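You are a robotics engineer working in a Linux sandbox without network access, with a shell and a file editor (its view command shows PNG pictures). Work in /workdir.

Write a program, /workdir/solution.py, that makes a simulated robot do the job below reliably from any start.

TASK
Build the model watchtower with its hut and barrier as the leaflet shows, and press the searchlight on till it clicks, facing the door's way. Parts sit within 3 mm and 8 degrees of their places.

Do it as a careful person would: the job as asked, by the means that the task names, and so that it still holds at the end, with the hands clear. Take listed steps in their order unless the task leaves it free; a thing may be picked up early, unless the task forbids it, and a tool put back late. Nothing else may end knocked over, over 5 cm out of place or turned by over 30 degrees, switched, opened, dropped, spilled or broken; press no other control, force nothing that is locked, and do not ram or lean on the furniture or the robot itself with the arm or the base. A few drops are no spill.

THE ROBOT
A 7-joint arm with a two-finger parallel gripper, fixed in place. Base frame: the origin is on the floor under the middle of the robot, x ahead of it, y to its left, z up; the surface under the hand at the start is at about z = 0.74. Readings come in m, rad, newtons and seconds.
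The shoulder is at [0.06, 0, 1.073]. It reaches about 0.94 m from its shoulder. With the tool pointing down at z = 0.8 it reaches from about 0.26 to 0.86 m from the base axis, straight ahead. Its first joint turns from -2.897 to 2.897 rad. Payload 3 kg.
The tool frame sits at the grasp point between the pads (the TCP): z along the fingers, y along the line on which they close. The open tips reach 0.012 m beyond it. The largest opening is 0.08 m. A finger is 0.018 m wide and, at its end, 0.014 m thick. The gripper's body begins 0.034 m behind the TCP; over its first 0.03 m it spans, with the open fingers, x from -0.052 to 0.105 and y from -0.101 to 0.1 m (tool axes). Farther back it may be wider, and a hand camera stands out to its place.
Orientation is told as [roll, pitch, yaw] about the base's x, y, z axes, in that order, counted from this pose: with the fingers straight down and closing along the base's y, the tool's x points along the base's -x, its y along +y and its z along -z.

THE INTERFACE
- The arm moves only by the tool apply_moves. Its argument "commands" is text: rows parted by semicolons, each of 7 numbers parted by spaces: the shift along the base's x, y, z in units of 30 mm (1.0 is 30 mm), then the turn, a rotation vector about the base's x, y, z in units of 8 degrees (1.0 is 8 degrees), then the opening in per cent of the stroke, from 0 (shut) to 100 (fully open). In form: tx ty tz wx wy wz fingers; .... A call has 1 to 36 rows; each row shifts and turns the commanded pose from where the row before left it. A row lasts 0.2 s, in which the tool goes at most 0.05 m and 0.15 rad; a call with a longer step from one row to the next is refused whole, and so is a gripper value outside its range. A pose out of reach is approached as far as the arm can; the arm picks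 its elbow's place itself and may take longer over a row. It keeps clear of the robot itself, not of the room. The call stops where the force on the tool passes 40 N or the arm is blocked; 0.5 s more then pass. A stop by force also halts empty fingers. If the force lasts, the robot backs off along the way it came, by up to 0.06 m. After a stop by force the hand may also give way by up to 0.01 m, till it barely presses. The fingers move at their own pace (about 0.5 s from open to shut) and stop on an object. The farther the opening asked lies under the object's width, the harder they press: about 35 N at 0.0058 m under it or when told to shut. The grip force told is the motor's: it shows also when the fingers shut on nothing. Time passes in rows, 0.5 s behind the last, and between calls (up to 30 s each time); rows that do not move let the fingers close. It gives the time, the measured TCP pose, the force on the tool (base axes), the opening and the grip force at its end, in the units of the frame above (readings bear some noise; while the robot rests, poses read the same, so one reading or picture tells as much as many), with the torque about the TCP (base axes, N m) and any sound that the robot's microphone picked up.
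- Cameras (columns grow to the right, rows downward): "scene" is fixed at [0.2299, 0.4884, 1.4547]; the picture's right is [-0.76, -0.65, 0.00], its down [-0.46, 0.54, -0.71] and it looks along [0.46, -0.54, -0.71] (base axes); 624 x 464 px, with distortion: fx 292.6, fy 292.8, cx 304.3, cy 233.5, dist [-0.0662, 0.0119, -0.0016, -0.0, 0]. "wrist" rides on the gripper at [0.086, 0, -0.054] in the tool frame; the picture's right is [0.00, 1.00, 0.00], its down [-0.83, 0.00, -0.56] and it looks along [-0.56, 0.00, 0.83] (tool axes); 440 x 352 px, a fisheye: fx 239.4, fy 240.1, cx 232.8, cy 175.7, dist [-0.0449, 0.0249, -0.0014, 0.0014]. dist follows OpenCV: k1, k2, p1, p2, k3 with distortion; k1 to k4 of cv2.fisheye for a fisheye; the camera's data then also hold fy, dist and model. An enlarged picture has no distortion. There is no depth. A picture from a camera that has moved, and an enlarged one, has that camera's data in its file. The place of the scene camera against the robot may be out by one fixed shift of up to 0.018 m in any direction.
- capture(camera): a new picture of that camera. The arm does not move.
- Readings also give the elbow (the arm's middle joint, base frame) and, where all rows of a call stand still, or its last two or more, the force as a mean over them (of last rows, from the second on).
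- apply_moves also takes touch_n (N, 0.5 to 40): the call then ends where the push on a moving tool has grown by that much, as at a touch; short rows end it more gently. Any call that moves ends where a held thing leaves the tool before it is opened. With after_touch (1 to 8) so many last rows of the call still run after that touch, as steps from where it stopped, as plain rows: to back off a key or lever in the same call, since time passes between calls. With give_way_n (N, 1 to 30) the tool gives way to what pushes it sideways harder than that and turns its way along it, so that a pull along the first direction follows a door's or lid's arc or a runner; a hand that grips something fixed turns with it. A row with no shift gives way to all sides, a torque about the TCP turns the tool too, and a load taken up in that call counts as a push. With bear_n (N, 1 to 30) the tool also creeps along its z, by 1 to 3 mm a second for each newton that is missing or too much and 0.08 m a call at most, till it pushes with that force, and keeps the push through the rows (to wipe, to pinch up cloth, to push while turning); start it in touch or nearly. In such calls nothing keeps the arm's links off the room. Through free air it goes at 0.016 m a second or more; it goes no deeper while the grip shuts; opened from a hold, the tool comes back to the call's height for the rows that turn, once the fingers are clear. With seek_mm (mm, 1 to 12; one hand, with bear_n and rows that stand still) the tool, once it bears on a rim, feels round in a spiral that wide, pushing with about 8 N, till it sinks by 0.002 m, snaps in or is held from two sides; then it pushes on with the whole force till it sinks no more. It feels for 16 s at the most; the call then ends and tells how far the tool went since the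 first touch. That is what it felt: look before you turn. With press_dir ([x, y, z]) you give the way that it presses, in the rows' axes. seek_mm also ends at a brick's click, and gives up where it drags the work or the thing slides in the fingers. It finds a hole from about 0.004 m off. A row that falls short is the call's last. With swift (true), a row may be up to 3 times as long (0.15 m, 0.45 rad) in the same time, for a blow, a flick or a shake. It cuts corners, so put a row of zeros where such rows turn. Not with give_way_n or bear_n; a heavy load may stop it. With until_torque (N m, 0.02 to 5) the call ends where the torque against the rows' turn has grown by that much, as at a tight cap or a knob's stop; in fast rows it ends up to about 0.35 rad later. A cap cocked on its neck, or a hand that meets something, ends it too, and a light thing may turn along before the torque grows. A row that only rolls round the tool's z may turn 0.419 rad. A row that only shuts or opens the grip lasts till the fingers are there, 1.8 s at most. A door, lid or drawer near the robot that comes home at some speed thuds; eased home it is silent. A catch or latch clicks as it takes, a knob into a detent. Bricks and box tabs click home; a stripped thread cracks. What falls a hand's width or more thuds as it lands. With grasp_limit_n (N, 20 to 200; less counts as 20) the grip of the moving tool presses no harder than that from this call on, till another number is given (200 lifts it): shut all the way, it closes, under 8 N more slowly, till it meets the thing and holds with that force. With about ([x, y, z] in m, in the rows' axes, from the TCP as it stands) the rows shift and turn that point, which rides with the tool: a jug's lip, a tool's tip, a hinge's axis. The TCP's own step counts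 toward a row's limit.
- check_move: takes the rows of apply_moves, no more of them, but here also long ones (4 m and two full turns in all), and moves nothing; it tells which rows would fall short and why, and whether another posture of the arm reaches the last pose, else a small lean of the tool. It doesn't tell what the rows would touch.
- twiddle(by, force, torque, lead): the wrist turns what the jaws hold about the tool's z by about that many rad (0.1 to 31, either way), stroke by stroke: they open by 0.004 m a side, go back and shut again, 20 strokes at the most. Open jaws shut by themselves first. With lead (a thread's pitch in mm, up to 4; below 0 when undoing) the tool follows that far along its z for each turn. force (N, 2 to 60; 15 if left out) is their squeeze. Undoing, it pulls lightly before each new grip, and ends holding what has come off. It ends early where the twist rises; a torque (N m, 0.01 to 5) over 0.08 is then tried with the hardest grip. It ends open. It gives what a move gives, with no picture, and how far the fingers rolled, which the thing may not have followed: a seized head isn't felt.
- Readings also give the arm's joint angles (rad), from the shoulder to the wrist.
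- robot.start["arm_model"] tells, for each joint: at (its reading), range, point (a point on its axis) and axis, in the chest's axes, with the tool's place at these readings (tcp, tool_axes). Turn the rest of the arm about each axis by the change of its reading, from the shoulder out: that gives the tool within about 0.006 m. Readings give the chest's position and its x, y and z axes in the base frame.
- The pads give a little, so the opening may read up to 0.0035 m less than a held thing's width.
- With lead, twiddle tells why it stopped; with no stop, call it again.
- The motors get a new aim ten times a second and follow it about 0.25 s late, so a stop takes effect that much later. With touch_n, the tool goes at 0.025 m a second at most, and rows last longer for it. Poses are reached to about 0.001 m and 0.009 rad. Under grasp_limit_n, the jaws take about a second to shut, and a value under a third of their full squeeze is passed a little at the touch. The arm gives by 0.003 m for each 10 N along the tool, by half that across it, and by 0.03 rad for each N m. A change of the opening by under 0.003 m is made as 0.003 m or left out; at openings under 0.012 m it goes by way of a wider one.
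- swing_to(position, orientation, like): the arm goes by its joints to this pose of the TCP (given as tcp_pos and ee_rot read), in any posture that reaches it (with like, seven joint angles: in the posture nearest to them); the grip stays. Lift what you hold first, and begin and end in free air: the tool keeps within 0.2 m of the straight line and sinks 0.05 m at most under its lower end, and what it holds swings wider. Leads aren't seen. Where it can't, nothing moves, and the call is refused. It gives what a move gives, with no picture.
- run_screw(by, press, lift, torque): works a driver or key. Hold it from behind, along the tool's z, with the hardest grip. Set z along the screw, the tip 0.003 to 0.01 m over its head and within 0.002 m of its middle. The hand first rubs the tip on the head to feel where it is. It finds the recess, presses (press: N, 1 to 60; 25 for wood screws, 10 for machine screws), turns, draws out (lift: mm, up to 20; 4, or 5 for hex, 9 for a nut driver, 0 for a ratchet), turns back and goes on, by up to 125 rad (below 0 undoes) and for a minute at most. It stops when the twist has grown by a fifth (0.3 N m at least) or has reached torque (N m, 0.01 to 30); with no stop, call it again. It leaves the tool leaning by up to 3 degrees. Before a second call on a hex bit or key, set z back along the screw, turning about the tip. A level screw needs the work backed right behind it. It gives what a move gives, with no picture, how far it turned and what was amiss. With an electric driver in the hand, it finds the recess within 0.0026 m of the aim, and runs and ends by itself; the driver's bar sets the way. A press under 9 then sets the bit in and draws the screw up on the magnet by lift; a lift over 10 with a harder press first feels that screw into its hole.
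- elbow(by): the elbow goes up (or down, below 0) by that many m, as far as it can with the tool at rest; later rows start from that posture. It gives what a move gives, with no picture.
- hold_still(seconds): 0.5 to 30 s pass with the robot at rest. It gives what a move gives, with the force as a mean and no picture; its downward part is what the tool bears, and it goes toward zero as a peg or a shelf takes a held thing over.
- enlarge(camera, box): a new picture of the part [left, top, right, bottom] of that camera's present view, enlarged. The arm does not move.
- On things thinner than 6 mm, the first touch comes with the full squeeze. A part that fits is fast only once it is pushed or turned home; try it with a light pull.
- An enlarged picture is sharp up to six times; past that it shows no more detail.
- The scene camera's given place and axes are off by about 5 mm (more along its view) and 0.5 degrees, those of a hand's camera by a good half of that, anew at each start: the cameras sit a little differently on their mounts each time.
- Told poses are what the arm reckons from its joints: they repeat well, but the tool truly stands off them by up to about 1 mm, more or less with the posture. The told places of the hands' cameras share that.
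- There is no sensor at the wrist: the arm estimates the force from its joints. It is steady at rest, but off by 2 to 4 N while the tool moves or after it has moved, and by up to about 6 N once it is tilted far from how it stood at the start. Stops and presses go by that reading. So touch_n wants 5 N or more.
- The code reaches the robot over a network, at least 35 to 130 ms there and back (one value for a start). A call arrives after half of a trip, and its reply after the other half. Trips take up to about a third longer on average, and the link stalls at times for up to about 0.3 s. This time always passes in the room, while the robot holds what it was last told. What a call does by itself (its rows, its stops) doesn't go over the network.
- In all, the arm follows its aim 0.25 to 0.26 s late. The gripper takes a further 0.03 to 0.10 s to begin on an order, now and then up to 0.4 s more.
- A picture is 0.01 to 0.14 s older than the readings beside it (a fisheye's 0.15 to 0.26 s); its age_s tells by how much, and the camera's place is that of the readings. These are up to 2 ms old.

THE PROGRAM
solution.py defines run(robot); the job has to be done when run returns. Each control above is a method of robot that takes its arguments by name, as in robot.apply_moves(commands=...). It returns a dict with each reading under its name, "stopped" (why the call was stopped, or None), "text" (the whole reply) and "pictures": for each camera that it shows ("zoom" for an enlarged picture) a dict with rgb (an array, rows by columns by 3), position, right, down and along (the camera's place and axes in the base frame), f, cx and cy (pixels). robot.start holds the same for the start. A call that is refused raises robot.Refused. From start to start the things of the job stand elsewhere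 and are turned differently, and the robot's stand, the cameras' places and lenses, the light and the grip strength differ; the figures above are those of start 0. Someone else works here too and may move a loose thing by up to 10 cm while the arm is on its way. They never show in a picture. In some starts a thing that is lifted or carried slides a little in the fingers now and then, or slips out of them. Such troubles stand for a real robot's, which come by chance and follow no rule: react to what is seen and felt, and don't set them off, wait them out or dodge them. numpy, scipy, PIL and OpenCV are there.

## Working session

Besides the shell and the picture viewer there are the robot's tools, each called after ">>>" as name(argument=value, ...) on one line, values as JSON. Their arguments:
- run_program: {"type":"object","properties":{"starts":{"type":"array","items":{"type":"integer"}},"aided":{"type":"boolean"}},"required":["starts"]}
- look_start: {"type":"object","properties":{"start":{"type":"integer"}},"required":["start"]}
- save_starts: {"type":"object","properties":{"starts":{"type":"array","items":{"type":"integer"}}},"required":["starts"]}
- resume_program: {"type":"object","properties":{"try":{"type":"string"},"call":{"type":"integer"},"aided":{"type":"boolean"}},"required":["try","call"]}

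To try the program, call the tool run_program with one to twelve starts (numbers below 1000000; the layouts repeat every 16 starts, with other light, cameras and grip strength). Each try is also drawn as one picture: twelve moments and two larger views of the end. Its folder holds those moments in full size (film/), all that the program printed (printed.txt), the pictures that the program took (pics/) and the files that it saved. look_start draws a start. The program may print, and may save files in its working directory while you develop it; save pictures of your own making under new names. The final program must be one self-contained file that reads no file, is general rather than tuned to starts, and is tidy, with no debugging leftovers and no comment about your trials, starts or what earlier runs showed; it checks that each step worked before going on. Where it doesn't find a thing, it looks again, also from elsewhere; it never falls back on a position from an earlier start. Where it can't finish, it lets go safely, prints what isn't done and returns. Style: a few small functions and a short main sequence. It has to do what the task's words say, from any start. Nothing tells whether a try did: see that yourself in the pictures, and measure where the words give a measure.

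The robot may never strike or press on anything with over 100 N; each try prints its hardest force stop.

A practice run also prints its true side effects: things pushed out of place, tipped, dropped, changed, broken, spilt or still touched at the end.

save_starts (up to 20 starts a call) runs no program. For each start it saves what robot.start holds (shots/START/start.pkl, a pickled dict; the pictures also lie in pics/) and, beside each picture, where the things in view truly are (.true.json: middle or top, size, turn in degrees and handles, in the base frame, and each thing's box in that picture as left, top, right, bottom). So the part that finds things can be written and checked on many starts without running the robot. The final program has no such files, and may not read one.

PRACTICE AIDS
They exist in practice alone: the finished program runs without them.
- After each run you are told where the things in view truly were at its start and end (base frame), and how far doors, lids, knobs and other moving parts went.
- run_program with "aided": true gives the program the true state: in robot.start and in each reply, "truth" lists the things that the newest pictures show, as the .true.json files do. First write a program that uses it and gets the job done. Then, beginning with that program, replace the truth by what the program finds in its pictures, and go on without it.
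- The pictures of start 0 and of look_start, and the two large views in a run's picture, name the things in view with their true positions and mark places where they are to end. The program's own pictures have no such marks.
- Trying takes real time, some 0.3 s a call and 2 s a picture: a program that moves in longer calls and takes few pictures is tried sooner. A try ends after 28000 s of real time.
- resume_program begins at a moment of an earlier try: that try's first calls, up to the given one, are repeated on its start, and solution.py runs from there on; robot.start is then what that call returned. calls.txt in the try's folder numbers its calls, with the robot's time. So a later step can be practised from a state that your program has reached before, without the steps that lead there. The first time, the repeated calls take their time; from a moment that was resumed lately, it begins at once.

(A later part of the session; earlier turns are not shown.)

```bash
cd /workdir && wc -l src/*.py dev/*.py && cat src/1_geometry.py src/2_kit.py
```

```text
   176 src/1_geometry.py
   122 src/2_kit.py
   268 src/3_vision.py
   139 src/4_arm.py
   143 src/5_bench.py
   171 src/6_plan.py
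   146 src/7_find.py
   131 src/8_build.py
    48 dev/debug.py
    14 dev/e1.py
    13 dev/e2.py
    24 dev/e3.py
    26 dev/e4.py
    36 dev/e5.py
    12 dev/fake.py
    61 dev/fitdims.py
    22 dev/lib.py
    55 dev/mini.py
    13 dev/p1.py
    13 dev/p2.py
    29 dev/p3.py
    34 dev/rectp.py
     5 dev/s1.py
     8 dev/sheet.py
    19 dev/v1.py
    22 dev/v10.py
    16 dev/v11.py
    18 dev/v2.py
    21 dev/v3.py
    11 dev/v4.py
    14 dev/v5.py
    32 dev/v6.py
    25 dev/v7.py
    20 dev/v8.py
    18 dev/v9.py
  1925 total
"""Builds the model watchtower, leaflet step by leaflet step.

Every part is a small solid model whose edges are fitted to enlarged wrist pictures. A planner picks
grasps and ways that the arm reaches and that keep the hand clear; a part that cannot go to its
place in one grasp is set down and taken anew. Shapes are given in mm, all else in m and rad.
"""
import collections
import functools
import itertools

import cv2
import numpy as np
from scipy.optimize import least_squares
from scipy.spatial import ConvexHull
from scipy.spatial.distance import cdist
from scipy.spatial.transform import Rotation

MM = 0.001
DEG = np.pi / 180
TABLE = 0.74


class Trouble(Exception):
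    """A step did not work; the text says why."""


# ---------------------------------------------------------------- poses (4 x 4 matrices)

def frame(at=(0, 0, 0), turn=(0, 0, 0)):
    pose = np.eye(4)
    pose[:3, :3] = cv2.Rodrigues(np.array(turn, float))[0]
    pose[:3, 3] = at
    return pose


def spin(angle):
    return frame(turn=(0, 0, angle))


def inverse(pose):
    back = np.eye(4)
    back[:3, :3] = pose[:3, :3].T
    back[:3, 3] = -pose[:3, 3] @ pose[:3, :3]
    return back


def carry(pose, points):
    return np.asarray(points) @ pose[:3, :3].T + pose[:3, 3]


def raised(pose, height):
    return frame((0, 0, height)) @ pose


def difference(start, end):
    """Shift and rotation vector, in the outer axes, that lead from one pose to another."""
    return end[:3, 3] - start[:3, 3], cv2.Rodrigues(end[:3, :3] @ start[:3, :3].T)[0].ravel()


def nudged(pose, shift, turn):
    moved = frame(turn=turn) @ pose
    moved[:3, 3] = pose[:3, 3] + shift
    return moved


def apart(one, other):
    return tuple(np.linalg.norm(part) for part in difference(one, other))


def unit(vectors):
    return vectors / (np.linalg.norm(vectors, axis=-1, keepdims=True) + 1e-12)


def bearing(vector):
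    return np.arctan2(vector[1], vector[0])


def wrapped(angle):
    return (angle + np.pi) % (2 * np.pi) - np.pi


# ---------------------------------------------------------------- solid models

def block(x, y, z):
    """Corners of a box; each argument is a (from, to) pair or a width about zero."""
    spans = [(-s / 2, s / 2) if np.isscalar(s) else s for s in (x, y, z)]
    return np.array(list(itertools.product(*spans))) * MM


def lathe(profile, sides=20):
    """Corners of a body turned about z from (radius, z) pairs."""
    angles = np.arange(sides) * 2 * np.pi / sides
    return np.array([(r * np.cos(a), r * np.sin(a), z) for r, z in profile for a in angles]) * MM


def all_round(corners, quarters=range(4)):
    return [carry(spin(q * np.pi / 2), corners) for q in quarters]


def hull_edges(hull):
    """Ends and face normals of each edge of a convex hull."""
    for face, others in enumerate(hull.neighbors):
        for other in others[others > face]:
            normals = hull.equations[[face, other], :3]
            if normals[0] @ normals[1] < 0.9999:
                yield hull.points[np.intersect1d(*hull.simplices[[face, other]])], normals


class Shape:
    """Convex solids, given as (colour, corners, ...), with marks along their edges and spots on their skin."""

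    def __init__(self, *groups, pitch=4 * MM, shade=0.0):
        self.shade = shade
        self.solids = [(colour, ConvexHull(corners)) for colour, *many in groups for corners in many]
        planes = [np.unique(hull.equations.round(7), axis=0) for _, hull in self.solids]
        self.planes = np.vstack(planes)
        self.first_planes = np.cumsum([0] + [len(p) for p in planes[:-1]])
        self.corners = np.vstack([hull.points[hull.vertices] for _, hull in self.solids])
        self.middle = (self.corners.min(0) + self.corners.max(0)) / 2
        self.radius = np.linalg.norm(self.corners - self.middle, axis=1).max()
        self.mark_edges(pitch)
        self.spot_skin(pitch)
        self.cloud = np.vstack([self.corners, self.marks, self.spots])

    def depth(self, points):
        """How far points lie inside the shape; below zero outside."""
        heights = points @ self.planes[:, :3].T + self.planes[:, 3]
        return -np.maximum.reduceat(heights, self.first_planes, axis=1).min(1)

    def mark_edges(self, pitch):
        marks = []
        for _, hull in self.solids:
            for (a, b), normals in hull_edges(hull):
                length = np.linalg.norm(b - a)
                count = max(1, round(length / pitch))
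                if length > 0.6 * MM:
                    marks += [np.r_[a + (b - a) * (i + 0.5) / count, (b - a) / count, normals.ravel()]
                              for i in range(count)]
        marks = np.array(marks)
        open_faces = [self.depth(marks[:, :3] + 0.05 * MM * (marks[:, a:a + 3] - marks[:, b:b + 3])) < 0
                      for a, b in ((6, 9), (9, 6))]
        marks = marks[(open_faces[0] | open_faces[1]) & (self.depth(marks[:, :3]) < 0.01 * MM)]
        self.marks, self.spans, self.sides = marks[:, :3], marks[:, 3:6], marks[:, 6:].reshape(-1, 2, 3)
        self.rounded = np.sum(self.sides[:, 0] * self.sides[:, 1], axis=1) > np.cos(19 * DEG)

    def spot_skin(self, pitch):
        random, spots, normals, colours = np.random.default_rng(0), [], [], []
        for colour, hull in self.solids:
            triangles = hull.points[hull.simplices]
            areas = np.linalg.norm(np.cross(*(triangles[:, 1:] - triangles[:, :1]).transpose(1, 0, 2)), axis=1)
            chosen = random.choice(len(areas), int(hull.area / pitch ** 2) + 8, p=areas / areas.sum())
            spots.append(np.einsum("nk,nkd->nd", random.dirichlet([1, 1, 1], len(chosen)), triangles[chosen]))
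            normals.append(hull.equations[chosen, :3])
            colours += [colour] * len(chosen)
        spots, normals = np.vstack(spots), np.vstack(normals)
        bare = self.depth(spots + 0.02 * MM * normals) < 0
        self.spots, self.normals, self.colours = spots[bare], normals[bare], np.array(colours)[bare]

    def hides(self, points, eye, margin=-0.15 * MM):
        """Which points the shape, grown by the margin, hides from the eye (all in its own axes)."""
        rays = eye - points - 0.015 * unit(eye - points)
        heights = points @ self.planes[:, :3].T + self.planes[:, 3] - margin
        slopes = rays @ self.planes[:, :3].T + 1e-12
        crossing = -heights / slopes
        enter = np.maximum.reduceat(np.where(slopes < 0, crossing, 0), self.first_planes, axis=1)
        leave = np.minimum.reduceat(np.where(slopes > 0, crossing, 1), self.first_planes, axis=1)
        return (np.maximum(enter, 0) < np.minimum(leave, 1)).any(1)

    def marks_seen_from(self, eye):
        facing = np.einsum("nsd,nd->ns", self.sides, unit(eye - self.marks)) > 0
        seen = np.flatnonzero(np.where(self.rounded, facing[:, 0] != facing[:, 1], facing.any(1)))
        return seen[~self.hides(self.marks[seen], eye)]

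    def spots_seen_from(self, eye):
        seen = np.flatnonzero(np.sum(self.normals * unit(eye - self.spots), axis=1) > 0.2)
        return seen[~self.hides(self.spots[seen], eye)]


# ---------------------------------------------------------------- the kit, the leaflet and the hand

def peg(width, depth, foot, height, x=0, y=0):
    top = foot + height
    corners = [block(width, depth, (foot - 0.15, top - 1.5)), block(width - 3, depth - 3, (top - 1.5, top))]
    return np.vstack(corners) + np.array([x, y, 0]) * MM


def pane(width, x, z):
    """A door or window on the front (-y) of a body of this width."""
    return block(x, (-width / 2 - 0.05, -width / 2 + 0.3), z)


def windows(width, spans, z, quarters=range(4)):
    return ("black", *[corners for x in spans for corners in all_round(pane(width, x, z), quarters)])


def drum(profile):
    return carry(frame((0, 0, 28 * MM), (np.pi / 2, 0, 0)), lathe(profile))


class Part:
    """A part, its seat on the part under it, and the faces by which it can be gripped.

    A grip is (closing axis, its span along that axis, rectangles that the pads may press on), the
    rectangles given along the two other axes. Square parts look the same after a quarter turn.
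    """

    def __init__(self, name, shape, under=None, seat=(0, 0, 0), grips=(), square=False, peg_height=8):
        self.name, self.shape, self.under, self.grips, self.square = name, shape, under, grips, square
        self.seat, self.peg_height = frame(np.array(seat) * MM), peg_height * MM

    def rests(self):
        """The ways in which the part can lie on a level top through the origin, the upright one first."""
        solids = [hull for _, hull in self.shape.solids]
        centre = np.average([h.points.mean(0) for h in solids], axis=0, weights=[h.volume for h in solids])
        rests = [frame((*-self.shape.middle[:2], 0))]
        for face in np.unique(ConvexHull(self.shape.corners).equations.round(4), axis=0):
            rest = frame(turn=Rotation.align_vectors([[0, 0, -1]], [face[:3]])[0].as_rotvec())
            rest = frame((*-carry(rest, self.shape.middle)[:2], -face[3])) @ rest
            corners, (*above, height) = carry(rest, self.shape.corners), carry(rest, centre)
            rim = ConvexHull(corners[corners[:, 2] < 0.3 * MM, :2]).equations
            known = max(same[2, :3] @ rest[2, :3] for other in rests for same in self.alike(other))
            if (rim @ [*above, 1]).max() < -0.2 * height and known < np.cos(15 * DEG):
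                rests.append(rest)
        return rests

    def alike(self, pose):
        return [pose @ spin(q * np.pi / 2) for q in range(4 if self.square else 1)]

    def off(self, pose, other):
        """Distance and angle between two poses, as far as they can be told apart."""
        return min((apart(pose, same) for same in self.alike(other)), key=lambda gap: gap[1])


def walls(width, height):
    return [(axis, (-width / 2, width / 2), [((-width / 2, width / 2), (0, height))]) for axis in (0, 1)]


def storey(name, width, height, under, seat, colour, *trim, square=True):
    shape = Shape((colour, block(width, width, (0, height))), ("grey", peg(30, 30, height, 8)), *trim)
    return Part(name, shape, under, seat, walls(width, height), square)


BASE = Part("tower base", Shape(
    ("soil", block(170, 130, (0.3, 21.8))), ("grey", block(170, (-57.4, -27.8), (21.75, 21.85))),
    ("green", block(170, (-65, -57.4), (21.75, 21.85)), block(170, (-27.8, 65), (21.75, 21.85))),
    ("pale", peg(30, 30, 22, 8, -35, 20), peg(18, 18, 22, 7, 48, 28), peg(12, 8, 22, 5, -35, -10.85),
     peg(11, 11, 22, 6.8, 62.8, -42.6)), pitch=5 * MM))
HUT = Part("sentry hut", Shape(
    ("green", block(34, 34, (0, 42))), ("grey", peg(18, 18, 42, 7)), ("red", pane(34, 16.4, (0, 34))),
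    windows(34, [14], (22, 33.7), (1, 2, 3))), BASE, (48, 28, 22), walls(34, 42), peg_height=7)
DOOR = storey("door storey", 44, 52, BASE, (-35, 20, 22), "grey", ("red", pane(44, 18.6, (17.4, 48.2))), square=False)
HUT_ROOF = Part("pointed roof", Shape(("red", np.vstack([block(42, 42, (0, 9)), [0, 0, 22.5 * MM]]))),
                HUT, (0, 0, 42), walls(42, 9), True, 7)
SLIT = storey("slit storey", 44, 38, DOOR, (0, 0, 52), "grey", windows(44, [(-14, -4), (4, 14)], (20, 22.6)))
STAIR = Part("door stair", Shape(
    ("grey", block(24, (-16, -8), (0, 6)), block(24, (-8, 0), (0, 12)), block(24, (0, 8), (0, 18))), pitch=3 * MM),
    BASE, (-35, -10.85, 22), [(0, (-12, 12), [((-16, -8), (0, 6)), ((-8, 0), (0, 12)), ((0, 8), (0, 18))]),
                           (1, (-16, 8), [((-12, 12), (0, 6))])], peg_height=5)
WINDOW = storey("window storey", 44, 45, SLIT, (0, 0, 38), "grey", windows(44, [16], (16, 33.6)))
BARRIER = Part("striped barrier", Shape(
    ("grey", block(22, 22, (0, 24)), *[block((x, x + 9), 4, (18, 22)) for x in (-65, -47, -29)]),
    ("red", *[block((x, x + 9), 4, (18, 22)) for x in (-56, -38, -20)]),
    ("black", block((-62, -57.3), 4.8, (0, 18))), pitch=3 * MM), BASE, (62.8, -42.6, 22), walls(22, 24), peg_height=7)
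LEDGE = storey("tower ledge", 58, 14, WINDOW, (0, 0, 45), "brown")
CABIN = storey("lookout cabin", 54, 36, LEDGE, (0, 0, 14), "grey",
               windows(54, [(x - 4.9, x + 4.9) for x in (-18, -6, 6, 18)], (13.1, 30)))
ROOF = Part("railed roof", Shape(
    ("grey", block(58, 58, (0, 13.3)), *all_round(block(51.8, (24.7, 25.9), (22.3, 23.5))),
     *all_round(block((24.7, 25.9), (24.7, 25.9), (13.3, 22.3)))),
    ("yellow", lathe([(2.5, 13.3), (2.5, 19.5), (1.7, 21)]))), CABIN, (0, 0, 36), walls(58, 13), True)
LAMP = Part("searchlight", Shape(
    ("black", lathe([(10, 0), (10, 8)]), lathe([(4, 8), (4, 20)])),
    ("grey", drum([(6, -11.2), (10, -7.2), (10, 10), (9, 11)])), ("yellow", drum([(8.9, 10.9), (8.9, 11.1), (3, 11.9)])),
    pitch=2.5 * MM), ROOF, (0, 0, 13.3),
    [(0, (-10, 10), [((-9, 7), (25, 31))]), (1, (-11.8, 11.2), [((-5, 5), (23, 33))])])
STEPS = [HUT, DOOR, HUT_ROOF, SLIT, STAIR, WINDOW, BARRIER, LEDGE, CABIN, ROOF, LAMP]

LEAFLET = Part("leaflet", Shape(("paper", carry(frame(turn=(62 * DEG, 0, 0)), block(420, (0, 297), (0, 2)))),
                                pitch=10 * MM, shade=12 * MM))
WALL = Part("wall", Shape(("grey", block(900, (190, 200), (0, 600))), pitch=25 * MM))
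SCENE_CAMERA = Part("scene camera", Shape(("black", block(100, 100, (-40, 100))), pitch=20 * MM))
ANYTHING = object()

CAMERA = frame((0.086, 0, -0.054))
CAMERA[:3, :3] = unit(np.array([[0, 1, 0], [-0.828, 0, -0.56], [-0.56, 0, 0.828]])).T
PALM = Shape(("grey", np.vstack([block(42, 196, (-42, -34)), block(50, 206, (-60, -42)), block(62, 206, (-112, -90))]),
              block((-52, -25), 36, (-87, -45)), block(64, 230, (-132, -88)), lathe([(62, -170), (62, -110)], 8),
              carry(CAMERA, block(30, 28, (-31, -3))), np.vstack([block((25, 35), 14, (-103, -88)),
                                                                 block((85, 95), 14, (-80, -64))])),
             pitch=20 * MM, shade=2 * MM)
FINGER = Shape(("grey", block(18, (0, 14), (-8, 12)), np.vstack([block(18, (6, 14), (-8, -7)), block(21, (12, 27), (-26, -24))]),
                block(21, (12, 27), (-36, -24))), shade=1.5 * MM)


def hand(tool, opening):
    """The hand's shapes and poses."""
    return [(PALM, tool)] + [(FINGER, tool @ spin(a) @ frame((0, opening / 2, 0))) for a in (0, np.pi)]
```

```bash
cd /workdir && cat src/3_vision.py src/4_arm.py
```

```text
# ---------------------------------------------------------------- pictures

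def sample(image, pixels):
    """Colours at sub-pixel places."""
    flat = pixels.reshape(-1, 2).astype(np.float32)
    rows = np.resize(flat, (len(flat) // 1024 + 1, 1024, 2))
    found = cv2.remap(image, rows, None, cv2.INTER_LINEAR, borderMode=cv2.BORDER_REPLICATE)
    return found.reshape(-1, 3)[:len(flat)].reshape(*pixels.shape[:-1], 3)


def toned(light):
    """Light on a scale where equal steps are equal contrasts."""
    return np.log(np.sqrt(light) + 24)


class View:
    """An enlarged picture, its camera, and the (shape, pose) pairs known to stand in its way."""

    def __init__(self, picture, mount=np.eye(4), screens=()):
        self.rgb = picture["rgb"].astype(np.float32)
        self.light = cv2.GaussianBlur((self.rgb + 1) ** 2, (0, 0), 0.8)
        self.tone = toned(self.light)
        self.grey = np.median(self.tone[::4, ::4], axis=(0, 1))
        self.size = np.array(self.rgb.shape[1::-1])
        self.focal, self.centre = picture["f"], np.array([picture["cx"], picture["cy"]])
        self.told = frame(picture["position"])
        self.told[:3, :3] = Rotation.from_matrix(np.array([picture[k] for k in ("right", "down", "along")]).T).as_matrix()
        self.pose = self.told @ mount
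        self.screens = list(screens)
        self.maps = {}

    @property
    def eye(self):
        return self.pose[:3, 3]

    def local(self, points):
        return (points - self.eye) @ self.pose[:3, :3]

    def pixels(self, points):
        local = self.local(points)
        return local[..., :2] / np.maximum(local[..., 2:], MM) * self.focal + self.centre

    def on_level(self, pixels, height):
        """Where the rays through these pixels meet a level plane."""
        rays = np.c_[(pixels - self.centre) / self.focal, np.ones(len(pixels))] @ self.pose[:3, :3].T
        return self.eye + rays * (height - self.eye[2]) / np.minimum(rays[:, 2:], -0.01)

    def scale(self, point):
        """Pixels per metre at a point."""
        return self.focal / max(self.local(point)[2], 0.02)

    def shows(self, points, owner=None):
        """Which points lie in the picture with no screen, save their owner, before them."""
        pixels = self.pixels(points)
        free = ((pixels > 3) & (pixels < self.size - 4)).all(1)
        for shape, pose in self.screens:
            if shape is not owner and free.any():
                back = inverse(pose)
                free[free] = ~shape.hides(carry(back, points[free]), carry(back, self.eye), shape.shade)
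        return free

    def edges_of(self, shape, pose, screened=True):
        """Places, pixels, picture directions and lengths of the edge marks in sight."""
        seen = shape.marks_seen_from(carry(inverse(pose), self.eye))
        points, spans = carry(pose, shape.marks[seen]), shape.spans[seen] @ pose[:3, :3].T
        if screened:
            free = self.shows(points, shape)
            points, spans = points[free], spans[free]
        strokes = self.pixels(points + spans / 2) - self.pixels(points - spans / 2)
        return points, self.pixels(points), unit(strokes), np.linalg.norm(strokes, axis=1)

    def nearest_edges(self, pixels, along, lengths, reach):
        """Offset (pixels) and contrast of the likeliest picture edge across each mark."""
        steps = np.arange(-np.ceil(reach) - 2, np.ceil(reach) + 3)
        taps = np.linspace(-0.4, 0.4, 5)[:, None] * (along * lengths[:, None])[:, None, None]
        across = steps[:, None, None] * (along @ [[0, 1], [-1, 0]])[:, None, None]
        profile = sample(self.light, pixels[:, None, None] + across + taps).mean(2)
        slope, contrast = (np.linalg.norm(p[:, 2:] - p[:, :-2], axis=2) for p in (profile, toned(profile)))
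        before, here, after = slope[:, :-2], slope[:, 1:-1], slope[:, 2:]
        peaks = np.where((here >= before) & (here > after), contrast[:, 1:-1], 0)
        best = np.argmax(np.sqrt(peaks) * np.exp(-(steps[2:-2] / reach) ** 2), axis=1)
        before, here, after, peak = (a[np.arange(len(best)), best] for a in (before, here, after, peaks))
        return steps[2:-2][best] + (after - before) / np.maximum(4 * here - 2 * (before + after), 1e-6) * (peak > 0), peak


def firmness(contrast):
    return contrast ** 2 / (contrast ** 2 + 0.06 ** 2)


def edge_terms(view, shape, pose, reach):
    """For each mark in sight: its place, the way it would have to move, how far (m), and a weight."""
    points, pixels, along, lengths = view.edges_of(shape, pose)
    if not len(points):
        return np.zeros((0, 3)), np.zeros((0, 3)), np.zeros(0), np.zeros(0)
    scale = view.scale(pose[:3, 3])
    reach = max(reach * scale, 1.5)
    offsets, contrast = view.nearest_edges(pixels, along, lengths, reach)
    across, local = along @ [[0, 1], [-1, 0]], view.local(points)
    ways = np.c_[across, -np.sum(across * local[:, :2], axis=1) / local[:, 2]] @ view.pose[:3, :3].T
    weights = firmness(contrast) * np.minimum(lengths / scale / (3 * MM), 1.5) / (1 + (2.5 * offsets / reach) ** 2)
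    return points, ways, offsets * local[:, 2] / view.focal, weights


LOOSE = np.array([20 * MM, 20 * MM, 1 * MM, 0.2 * DEG, 0.2 * DEG, 30 * DEG])
FREE = np.array([8 * MM, 8 * MM, 8 * MM, 2 * DEG, 2 * DEG, 5 * DEG])
REACHES = np.array([3, 2.5, 2, 1.5, 1, 1, 0.6, 0.6, 0.4]) * MM


def fitted(shape, guess, views, play=LOOSE, axes=np.eye(4), reaches=REACHES):
    """The pose whose edges lie on the pictures' edges; play is the guess's doubt along and about the axes."""
    basis = np.kron(np.eye(2), axes[:3, :3])
    stiffness = basis @ np.diag(play ** -2.0) @ basis.T
    pose = guess
    for reach in reaches:
        normal, pull = stiffness.copy(), stiffness @ np.concatenate(difference(pose, guess))
        for view in views:
            points, ways, gaps, weights = edge_terms(view, shape, pose, reach)
            levers = np.c_[ways, np.cross(points - pose[:3, 3], ways)]
            weighted = levers.T * weights / (0.3 * MM + reach) ** 2
            normal, pull = normal + weighted @ levers, pull + weighted @ gaps
        step = np.linalg.solve(normal, pull)
        pose = nudged(pose, step[:3], step[3:])
    return pose


# ---------------------------------------------------------------- recognising

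def edge_maps(view, shrink):
    """For eight directions, how clearly an edge of that direction lies near each pixel of the shrunk picture."""
    if shrink not in view.maps:
        small = cv2.resize(view.tone, None, fx=shrink, fy=shrink, interpolation=cv2.INTER_AREA)
        right, down = (cv2.Sobel(small, -1, *order) / 4 for order in ((1, 0), (0, 1)))
        slopes = [np.linalg.norm(down * np.cos(a) - right * np.sin(a), axis=2) for a in np.arange(8) * np.pi / 8]
        maps = [cv2.dilate(firmness(np.maximum(slopes[i] - 1.5 * slopes[i - 4], 0)), np.ones((2, 2))) for i in range(8)]
        view.maps[shrink] = np.array([np.pad(m - 0.6 * cv2.GaussianBlur(m, (0, 0), 5), 1) for m in maps], np.float32)
    return view.maps[shrink]


def searched(shape, stances, view, centre, radius, cell=2 * MM, keep=2):
    """The stances (poses about the origin), shifted level to within radius of centre, that best match the edges."""
    shrink = min(1, round(1.3 / (cell * view.scale(centre)), 2))
    maps = edge_maps(view, shrink)
    line = np.arange(-radius, radius + cell / 2, cell)
    shifts = np.array([(x, y, 0) for x in line for y in line if np.hypot(x, y) <= radius])
    steps, found = (shifts @ view.pose[:3, :3]).astype(np.float32).T[:, :, None], []
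    for stance in stances:
        pose = frame((*centre[:2], 0)) @ stance
        points, _, along, lengths = view.edges_of(shape, pose, screened=False)
        chosen = np.searchsorted(np.cumsum(lengths), (np.arange(90) + 0.5) / 90 * lengths.sum())
        x, y, z = view.local(points[chosen]).astype(np.float32).T[:, None] + steps
        columns, rows = (np.clip(a / z * np.float32(view.focal * shrink) + np.float32((c + 0.5) * shrink + 1.5), 0, n - 1).astype(np.int32)
                         for a, c, n in zip((x, y), view.centre, maps.shape[:0:-1]))
        directions = (np.round(bearing(along[chosen].T) * 8 / np.pi) % 8).astype(np.int32)
        scores = maps.ravel()[(directions * maps.shape[1] + rows) * maps.shape[2] + columns].mean(1)
        found.append((scores.max(), frame(shifts[scores.argmax()]) @ pose))
    best = []
    for _, pose in sorted(found, key=lambda f: -f[0]):
        if len(best) < keep and all(d > 5 * cell or a > 20 * DEG for d, a in (apart(pose, other) for other in best)):
            best.append(pose)
    return best


def edge_support(shape, pose, views, within=0.5 * MM):
    """The length (m) of the shape's edges that the pictures confirm, and the length in sight."""
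    confirmed = total = 0
    for view in views:
        _, pixels, along, lengths = view.edges_of(shape, pose)
        if len(pixels):
            scale = view.scale(carry(pose, shape.middle))
            near = max(within * scale, 1.2)
            offsets, contrast = view.nearest_edges(pixels, along, lengths, 1.5 * near)
            confirmed += lengths @ (firmness(1.5 * contrast) * np.exp(-(offsets / near) ** 4)) / scale
            total += lengths.sum() / scale
    return confirmed, total


def tints(view, pixels):
    """Brightness, redness and yellowness at pixels, against the grey of the table."""
    red, green, blue = np.moveaxis(sample(view.tone, pixels) - view.grey, -1, 0)
    return np.stack([(red + green) / 2, red - green, green - blue], -1)


def tint_of(shape, pose, views, colour):
    """The tints that the views show where the shape has this colour; not a number if they hardly show it."""
    found = []
    for view in views:
        seen = shape.spots_seen_from(carry(inverse(pose), view.eye))
        points = carry(pose, shape.spots[seen[shape.colours[seen] == colour]])
        found += list(tints(view, view.pixels(points[view.shows(points, shape)])))
    return np.median(found, axis=0) if len(found) >= 8 else np.full(3, np.nan)


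def unrest(view):
    """How strongly corners, and edges of any kind, show round each pixel."""
    right, down = (cv2.Sobel(view.tone, -1, *order) / 4 for order in ((1, 0), (0, 1)))
    slope = np.sqrt(np.sum(right ** 2 + down ** 2, axis=2)) + 1e-6
    xx, xy, yy = (cv2.GaussianBlur(firmness(slope / 2.5) / slope ** 2 * np.sum(a * b, axis=2), (0, 0), 9)
                  for a, b in ((right, right), (right, down), (down, down)))
    return (xx + yy) / 2 - np.hypot((xx - yy) / 2, xy), xx + yy


def plain_share(view, edges, places, radius):
    """For each place, the share of a ring about it that shows bare grey table, and the share that is in sight."""
    angles = np.arange(24) * np.pi / 12
    rings = places[:, None] + radius * np.c_[np.cos(angles), np.sin(angles), 0 * angles]
    pixels, shown = view.pixels(rings), view.shows(rings.reshape(-1, 3)).reshape(-1, len(angles))
    plain = (sample(cv2.merge([edges] * 3), pixels)[..., 0] < 0.13) & (np.abs(tints(view, pixels)[..., 1:]).max(-1) < 0.1)
    return (plain & shown).mean(1), shown.mean(1)


def lone_corners(view):
    """Places of corners, the strongest first: those amid bare table, and those only beside some."""
    corners, edges = unrest(view)
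    rows, columns = np.nonzero((corners == cv2.dilate(corners, np.ones((15, 15)))) & (corners > 0.075))
    spots = view.on_level(np.c_[columns, rows][np.argsort(-corners[rows, columns])], TABLE + 0.02)
    spots = spots[view.shows(spots) & (np.abs(np.hypot(*spots[:, :2].T) - 0.67) < 0.38)]
    if not len(spots):
        return [], []
    plain, shown = plain_share(view, edges, spots, 0.06)
    return spots[plain > 0.52 * shown], spots[(plain <= 0.52 * shown) & (plain > 0.1 * shown)]


def stances(part, rests, step):
    """The part lying on the table at the origin in each of these ways, turned all round."""
    return [spin(angle) @ raised(rest, TABLE) for rest in rests
            for angle in np.arange(0, np.pi / 2 if part.square and abs(rest[2, 2]) > 0.99 else 2 * np.pi, step)]


def evidence(shape, pose, views, within=0.5 * MM):
    """The length (m) of edges that speak for the pose, less those that speak against it."""
    confirmed, total = edge_support(shape, pose, views, within)
    return confirmed - total / 2


def match(shape, pose, views, within=0.5 * MM):
    """The share of the edges in sight that the pictures confirm."""
    confirmed, total = edge_support(shape, pose, views, within)
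    return confirmed / (total + 0.01)


def relocated(shape, guess, views, radius, play=LOOSE, turns=(0,)):
    """The best fit within a level shift of radius from the guess."""
    turned = [spin(turn) @ frame((*-guess[:2, 3], 0)) @ guess for turn in turns]
    found = searched(shape, turned, views[-1], guess[:3, 3], radius, max(2 * MM, shape.radius / 35), 3)
    return max((fitted(shape, pose, views, play) for pose in [guess] + found), key=lambda p: match(shape, p, views))


def mount_error(shape, pose, views):
    """The wrist camera's offset from its told place, from views of one thing that lies on the table."""
    sightings = []
    for view in views:
        seen = relocated(shape, pose, [view], 25 * MM, FREE, np.arange(-3, 4) * DEG)
        seen = fitted(shape, seen, [view], FREE)
        if match(shape, seen, [view]) > 0.55:
            sightings.append((view.told, inverse(view.pose) @ seen))
    if len(sightings) < 3:
        raise Trouble("the base is not where it was")

    def misfits(x):
        thing, mount = frame((x[0], x[1], TABLE)) @ spin(x[2]), frame(x[3:6], x[6:])
        gaps = [difference(thing, told @ mount @ local) for told, local in sightings]
        return np.concatenate([np.r_[shift / (0.5 * MM), turn / (0.25 * DEG)] for shift, turn in gaps]
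                              + [x[3:6] / (3 * MM), x[6:] / (0.35 * DEG)])

    x = least_squares(misfits, np.r_[pose[:2, 3], bearing(pose[:, 0]), np.zeros(6)], loss="soft_l1", f_scale=2).x
    return frame(x[3:6], x[6:]), frame((x[0], x[1], TABLE)) @ spin(x[2])


# ---------------------------------------------------------------- the arm

DOWN = np.diag([-1.0, 1, -1, 1])
STROKE = 0.08


class Arm:
    """The robot's kinematics, its moves and its newest readings."""

    def __init__(self, robot):
        model, chest = robot.start["arm_model"], np.array(robot.start["chest position"])
        self.robot, self.state = robot, robot.start
        self.rest, self.limits = np.array(model["at"]), np.array(model["range"])
        self.points, self.axes = np.array(model["point"]) + chest, unit(np.array(model["axis"]))
        self.rest_tool = self.aim = self.tool
        self.opening = STROKE

    @property
    def tool(self):
        return frame(self.state["tcp_pos"], Rotation.from_euler("xyz", self.state["ee_rot"]).as_rotvec()) @ DOWN

    @property
    def joints(self):
        return np.array(self.state["joint angles"])

    @property
    def width(self):
        return self.state["gripper_width"]

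    def chain(self, joints):
        """Points and axes of the joints, and the tool's poses, for rows of joint angles."""
        pose, points, axes = np.tile(np.eye(4), (len(joints), 1, 1)), [], []
        for point, axis, angles in zip(self.points, self.axes, (joints - self.rest).T):
            points.append(pose[:, :3, :3] @ point + pose[:, :3, 3])
            axes.append(pose[:, :3, :3] @ axis)
            step = np.tile(np.eye(4), (len(joints), 1, 1))
            step[:, :3, :3] = Rotation.from_rotvec(np.outer(angles, axis)).as_matrix()
            step[:, :3, 3] = point - step[:, :3, :3] @ point
            pose = pose @ step
        return np.stack(points, 1), np.stack(axes, 1), pose @ self.rest_tool

    def solve(self, tools, seeds):
        """Joint angles near the seeds, with the elbow leaning as in them, that reach the tool poses.

        Also tells how far (rad) they stay from stops and stretched-out postures; below 0 is out of reach.
        """
        tools = np.array(tools)
        joints = np.array(np.broadcast_to(seeds, (len(tools), 7)))
        lean = self.chain(joints)[1][:, 3, 2]
        for _ in range(25):
            points, axes, reached = self.chain(joints)
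            turn = Rotation.from_matrix(tools[:, :3, :3] @ reached[:, :3, :3].transpose(0, 2, 1)).as_rotvec()
            error = np.c_[tools[:, :3, 3] - reached[:, :3, 3], 0.3 * turn, 0.2 * (lean - axes[:, 3, 2])]
            leaning = np.cross(axes, axes[:, 3:4])[..., 2:] * (np.arange(7) < 3)[:, None]
            levers = np.dstack([np.cross(axes, reached[:, None, :3, 3] - points), 0.3 * axes, 0.2 * leaning])
            step = np.linalg.solve(levers @ levers.transpose(0, 2, 1) + 1e-4 * np.eye(7), levers @ error[..., None])
            joints += step[..., 0] / np.maximum(1, np.abs(step).max(1) / 0.5)
            if np.abs(step).max() < 1e-3:
                break
        return joints, np.where(np.abs(error[:, :6]).max(1) < MM, self.ease(joints), -1)

    def ease(self, joints):
        ease = np.minimum(joints - self.limits[:, 0], self.limits[:, 1] - joints).min(1)
        return np.minimum(ease, np.minimum(joints[:, 3] - 0.55, joints[:, 5] - 0.15))

    def postures(self, tools, twists=(0, 0.7, -0.7, 1.2, -1.2)):
        """Joint angles and ease for tool poses; the elbow is up, and leans aside only where that helps."""
        tools = np.array(tools)
        best, most = np.zeros((len(tools), 7)), np.full(len(tools), -np.inf)
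        for twist in twists:
            hard = np.flatnonzero(most < 0.2)
            if len(hard):
                seeds = np.tile([0, 0.3 + abs(twist) / 2, twist, 1.9, 0, 1.1, 0], (len(hard), 1))
                wrists = tools[hard, :3, 3] - 0.21 * tools[hard, :3, 2] - self.points[0]
                seeds[:, 0] = bearing(wrists.T) - bearing(self.chain(seeds)[0][0, 5] - self.points[0])
                points, axes, reached = self.chain(seeds)
                seeds[:, 6] = bearing(reached[:, :3, 1].T) - bearing(tools[hard, :3, 1].T)
                joints, ease = self.solve(tools[hard], seeds)
                joints = wrapped(joints - self.limits.mean(1)) + self.limits.mean(1)
                ease = np.where(ease == -1, -1, self.ease(joints))
                better = ease > most[hard] + 0.05
                best[hard[better]], most[hard[better]] = joints[better], ease[better]
        return best, most

    def link_balls(self, joints):
        """Middles of balls, 0.065 m in radius, that cover the forearm and the wrist."""
        points, axes, tool = (a[0] for a in self.chain(joints[None]))
        spine = np.vstack([np.linspace(points[3], points[5], 9), np.linspace(points[5], carry(tool, (0, 0, -0.21)), 3)])
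        return np.vstack([spine, spine[4:10] + 0.06 * axes[5], spine[4:10] - 0.06 * axes[5]])

    def follow(self, poses, stride=0.04, **options):
        """Moves through the poses and comes to rest; tells why it stopped short, if it did."""
        rows = []
        for start, end in zip([self.aim, *poses], poses):
            shift, turn = difference(start, end)
            count = int(max(np.linalg.norm(shift) / stride, np.linalg.norm(turn) / 0.13)) + 1
            rows += [np.r_[shift / 0.03, turn / (8 * DEG)] / count] * count
        rows.append(np.zeros(6))
        for first in range(0, len(rows), 36):
            text = ";".join(" ".join(f"{v:.4f}" for v in (*row, 100 * self.opening / STROKE))
                            for row in rows[first:first + 36])
            self.state = self.robot.apply_moves(commands=text, **options)
            if self.state["stopped"]:
                self.aim = self.tool
                return self.state["stopped"]
        shift, turn = difference(poses[-1] if poses else self.aim, self.tool)
        if np.linalg.norm(shift) > 4 * MM or np.linalg.norm(turn) > 2 * DEG:
            self.aim = self.tool
            return "fell short"
        if poses:
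            self.aim = nudged(poses[-1], shift / 4, turn / 4)
        return None

    def swing(self, pose, joints):
        """Goes to a pose by the joints, ending in that posture."""
        turned = Rotation.from_matrix((pose @ DOWN)[:3, :3]).as_euler("xyz")
        try:
            self.state = self.robot.swing_to(position=pose[:3, 3].tolist(), orientation=turned.tolist(), like=joints.tolist())
        except self.robot.Refused as refusal:
            return str(refusal)
        self.aim = self.tool if self.state["stopped"] else pose
        return self.state["stopped"]

    def set_fingers(self, opening):
        self.opening = float(np.clip(opening, 0, STROKE))
        self.follow([])

    def picture(self, point, radius):
        """An enlarged wrist picture of the ball about this point."""
        lens = self.robot.start["pictures"]["wrist"]
        local = carry(inverse(self.tool @ CAMERA), point)
        slant = np.arctan2(np.linalg.norm(local[:2]), local[2])
        size = np.array(lens["rgb"].shape[1::-1])
        half = np.clip(lens["f"] * np.arctan(radius / np.linalg.norm(local)), 36, 140)
        middle = np.clip(unit(local[:2]) * slant * lens["f"] + [lens["cx"], lens["cy"]], half, size - half)
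        box = [int(v) for v in (*(middle - half), *(middle + half))]
        return self.robot.enlarge(camera="wrist", box=box)["pictures"]["zoom"]
```

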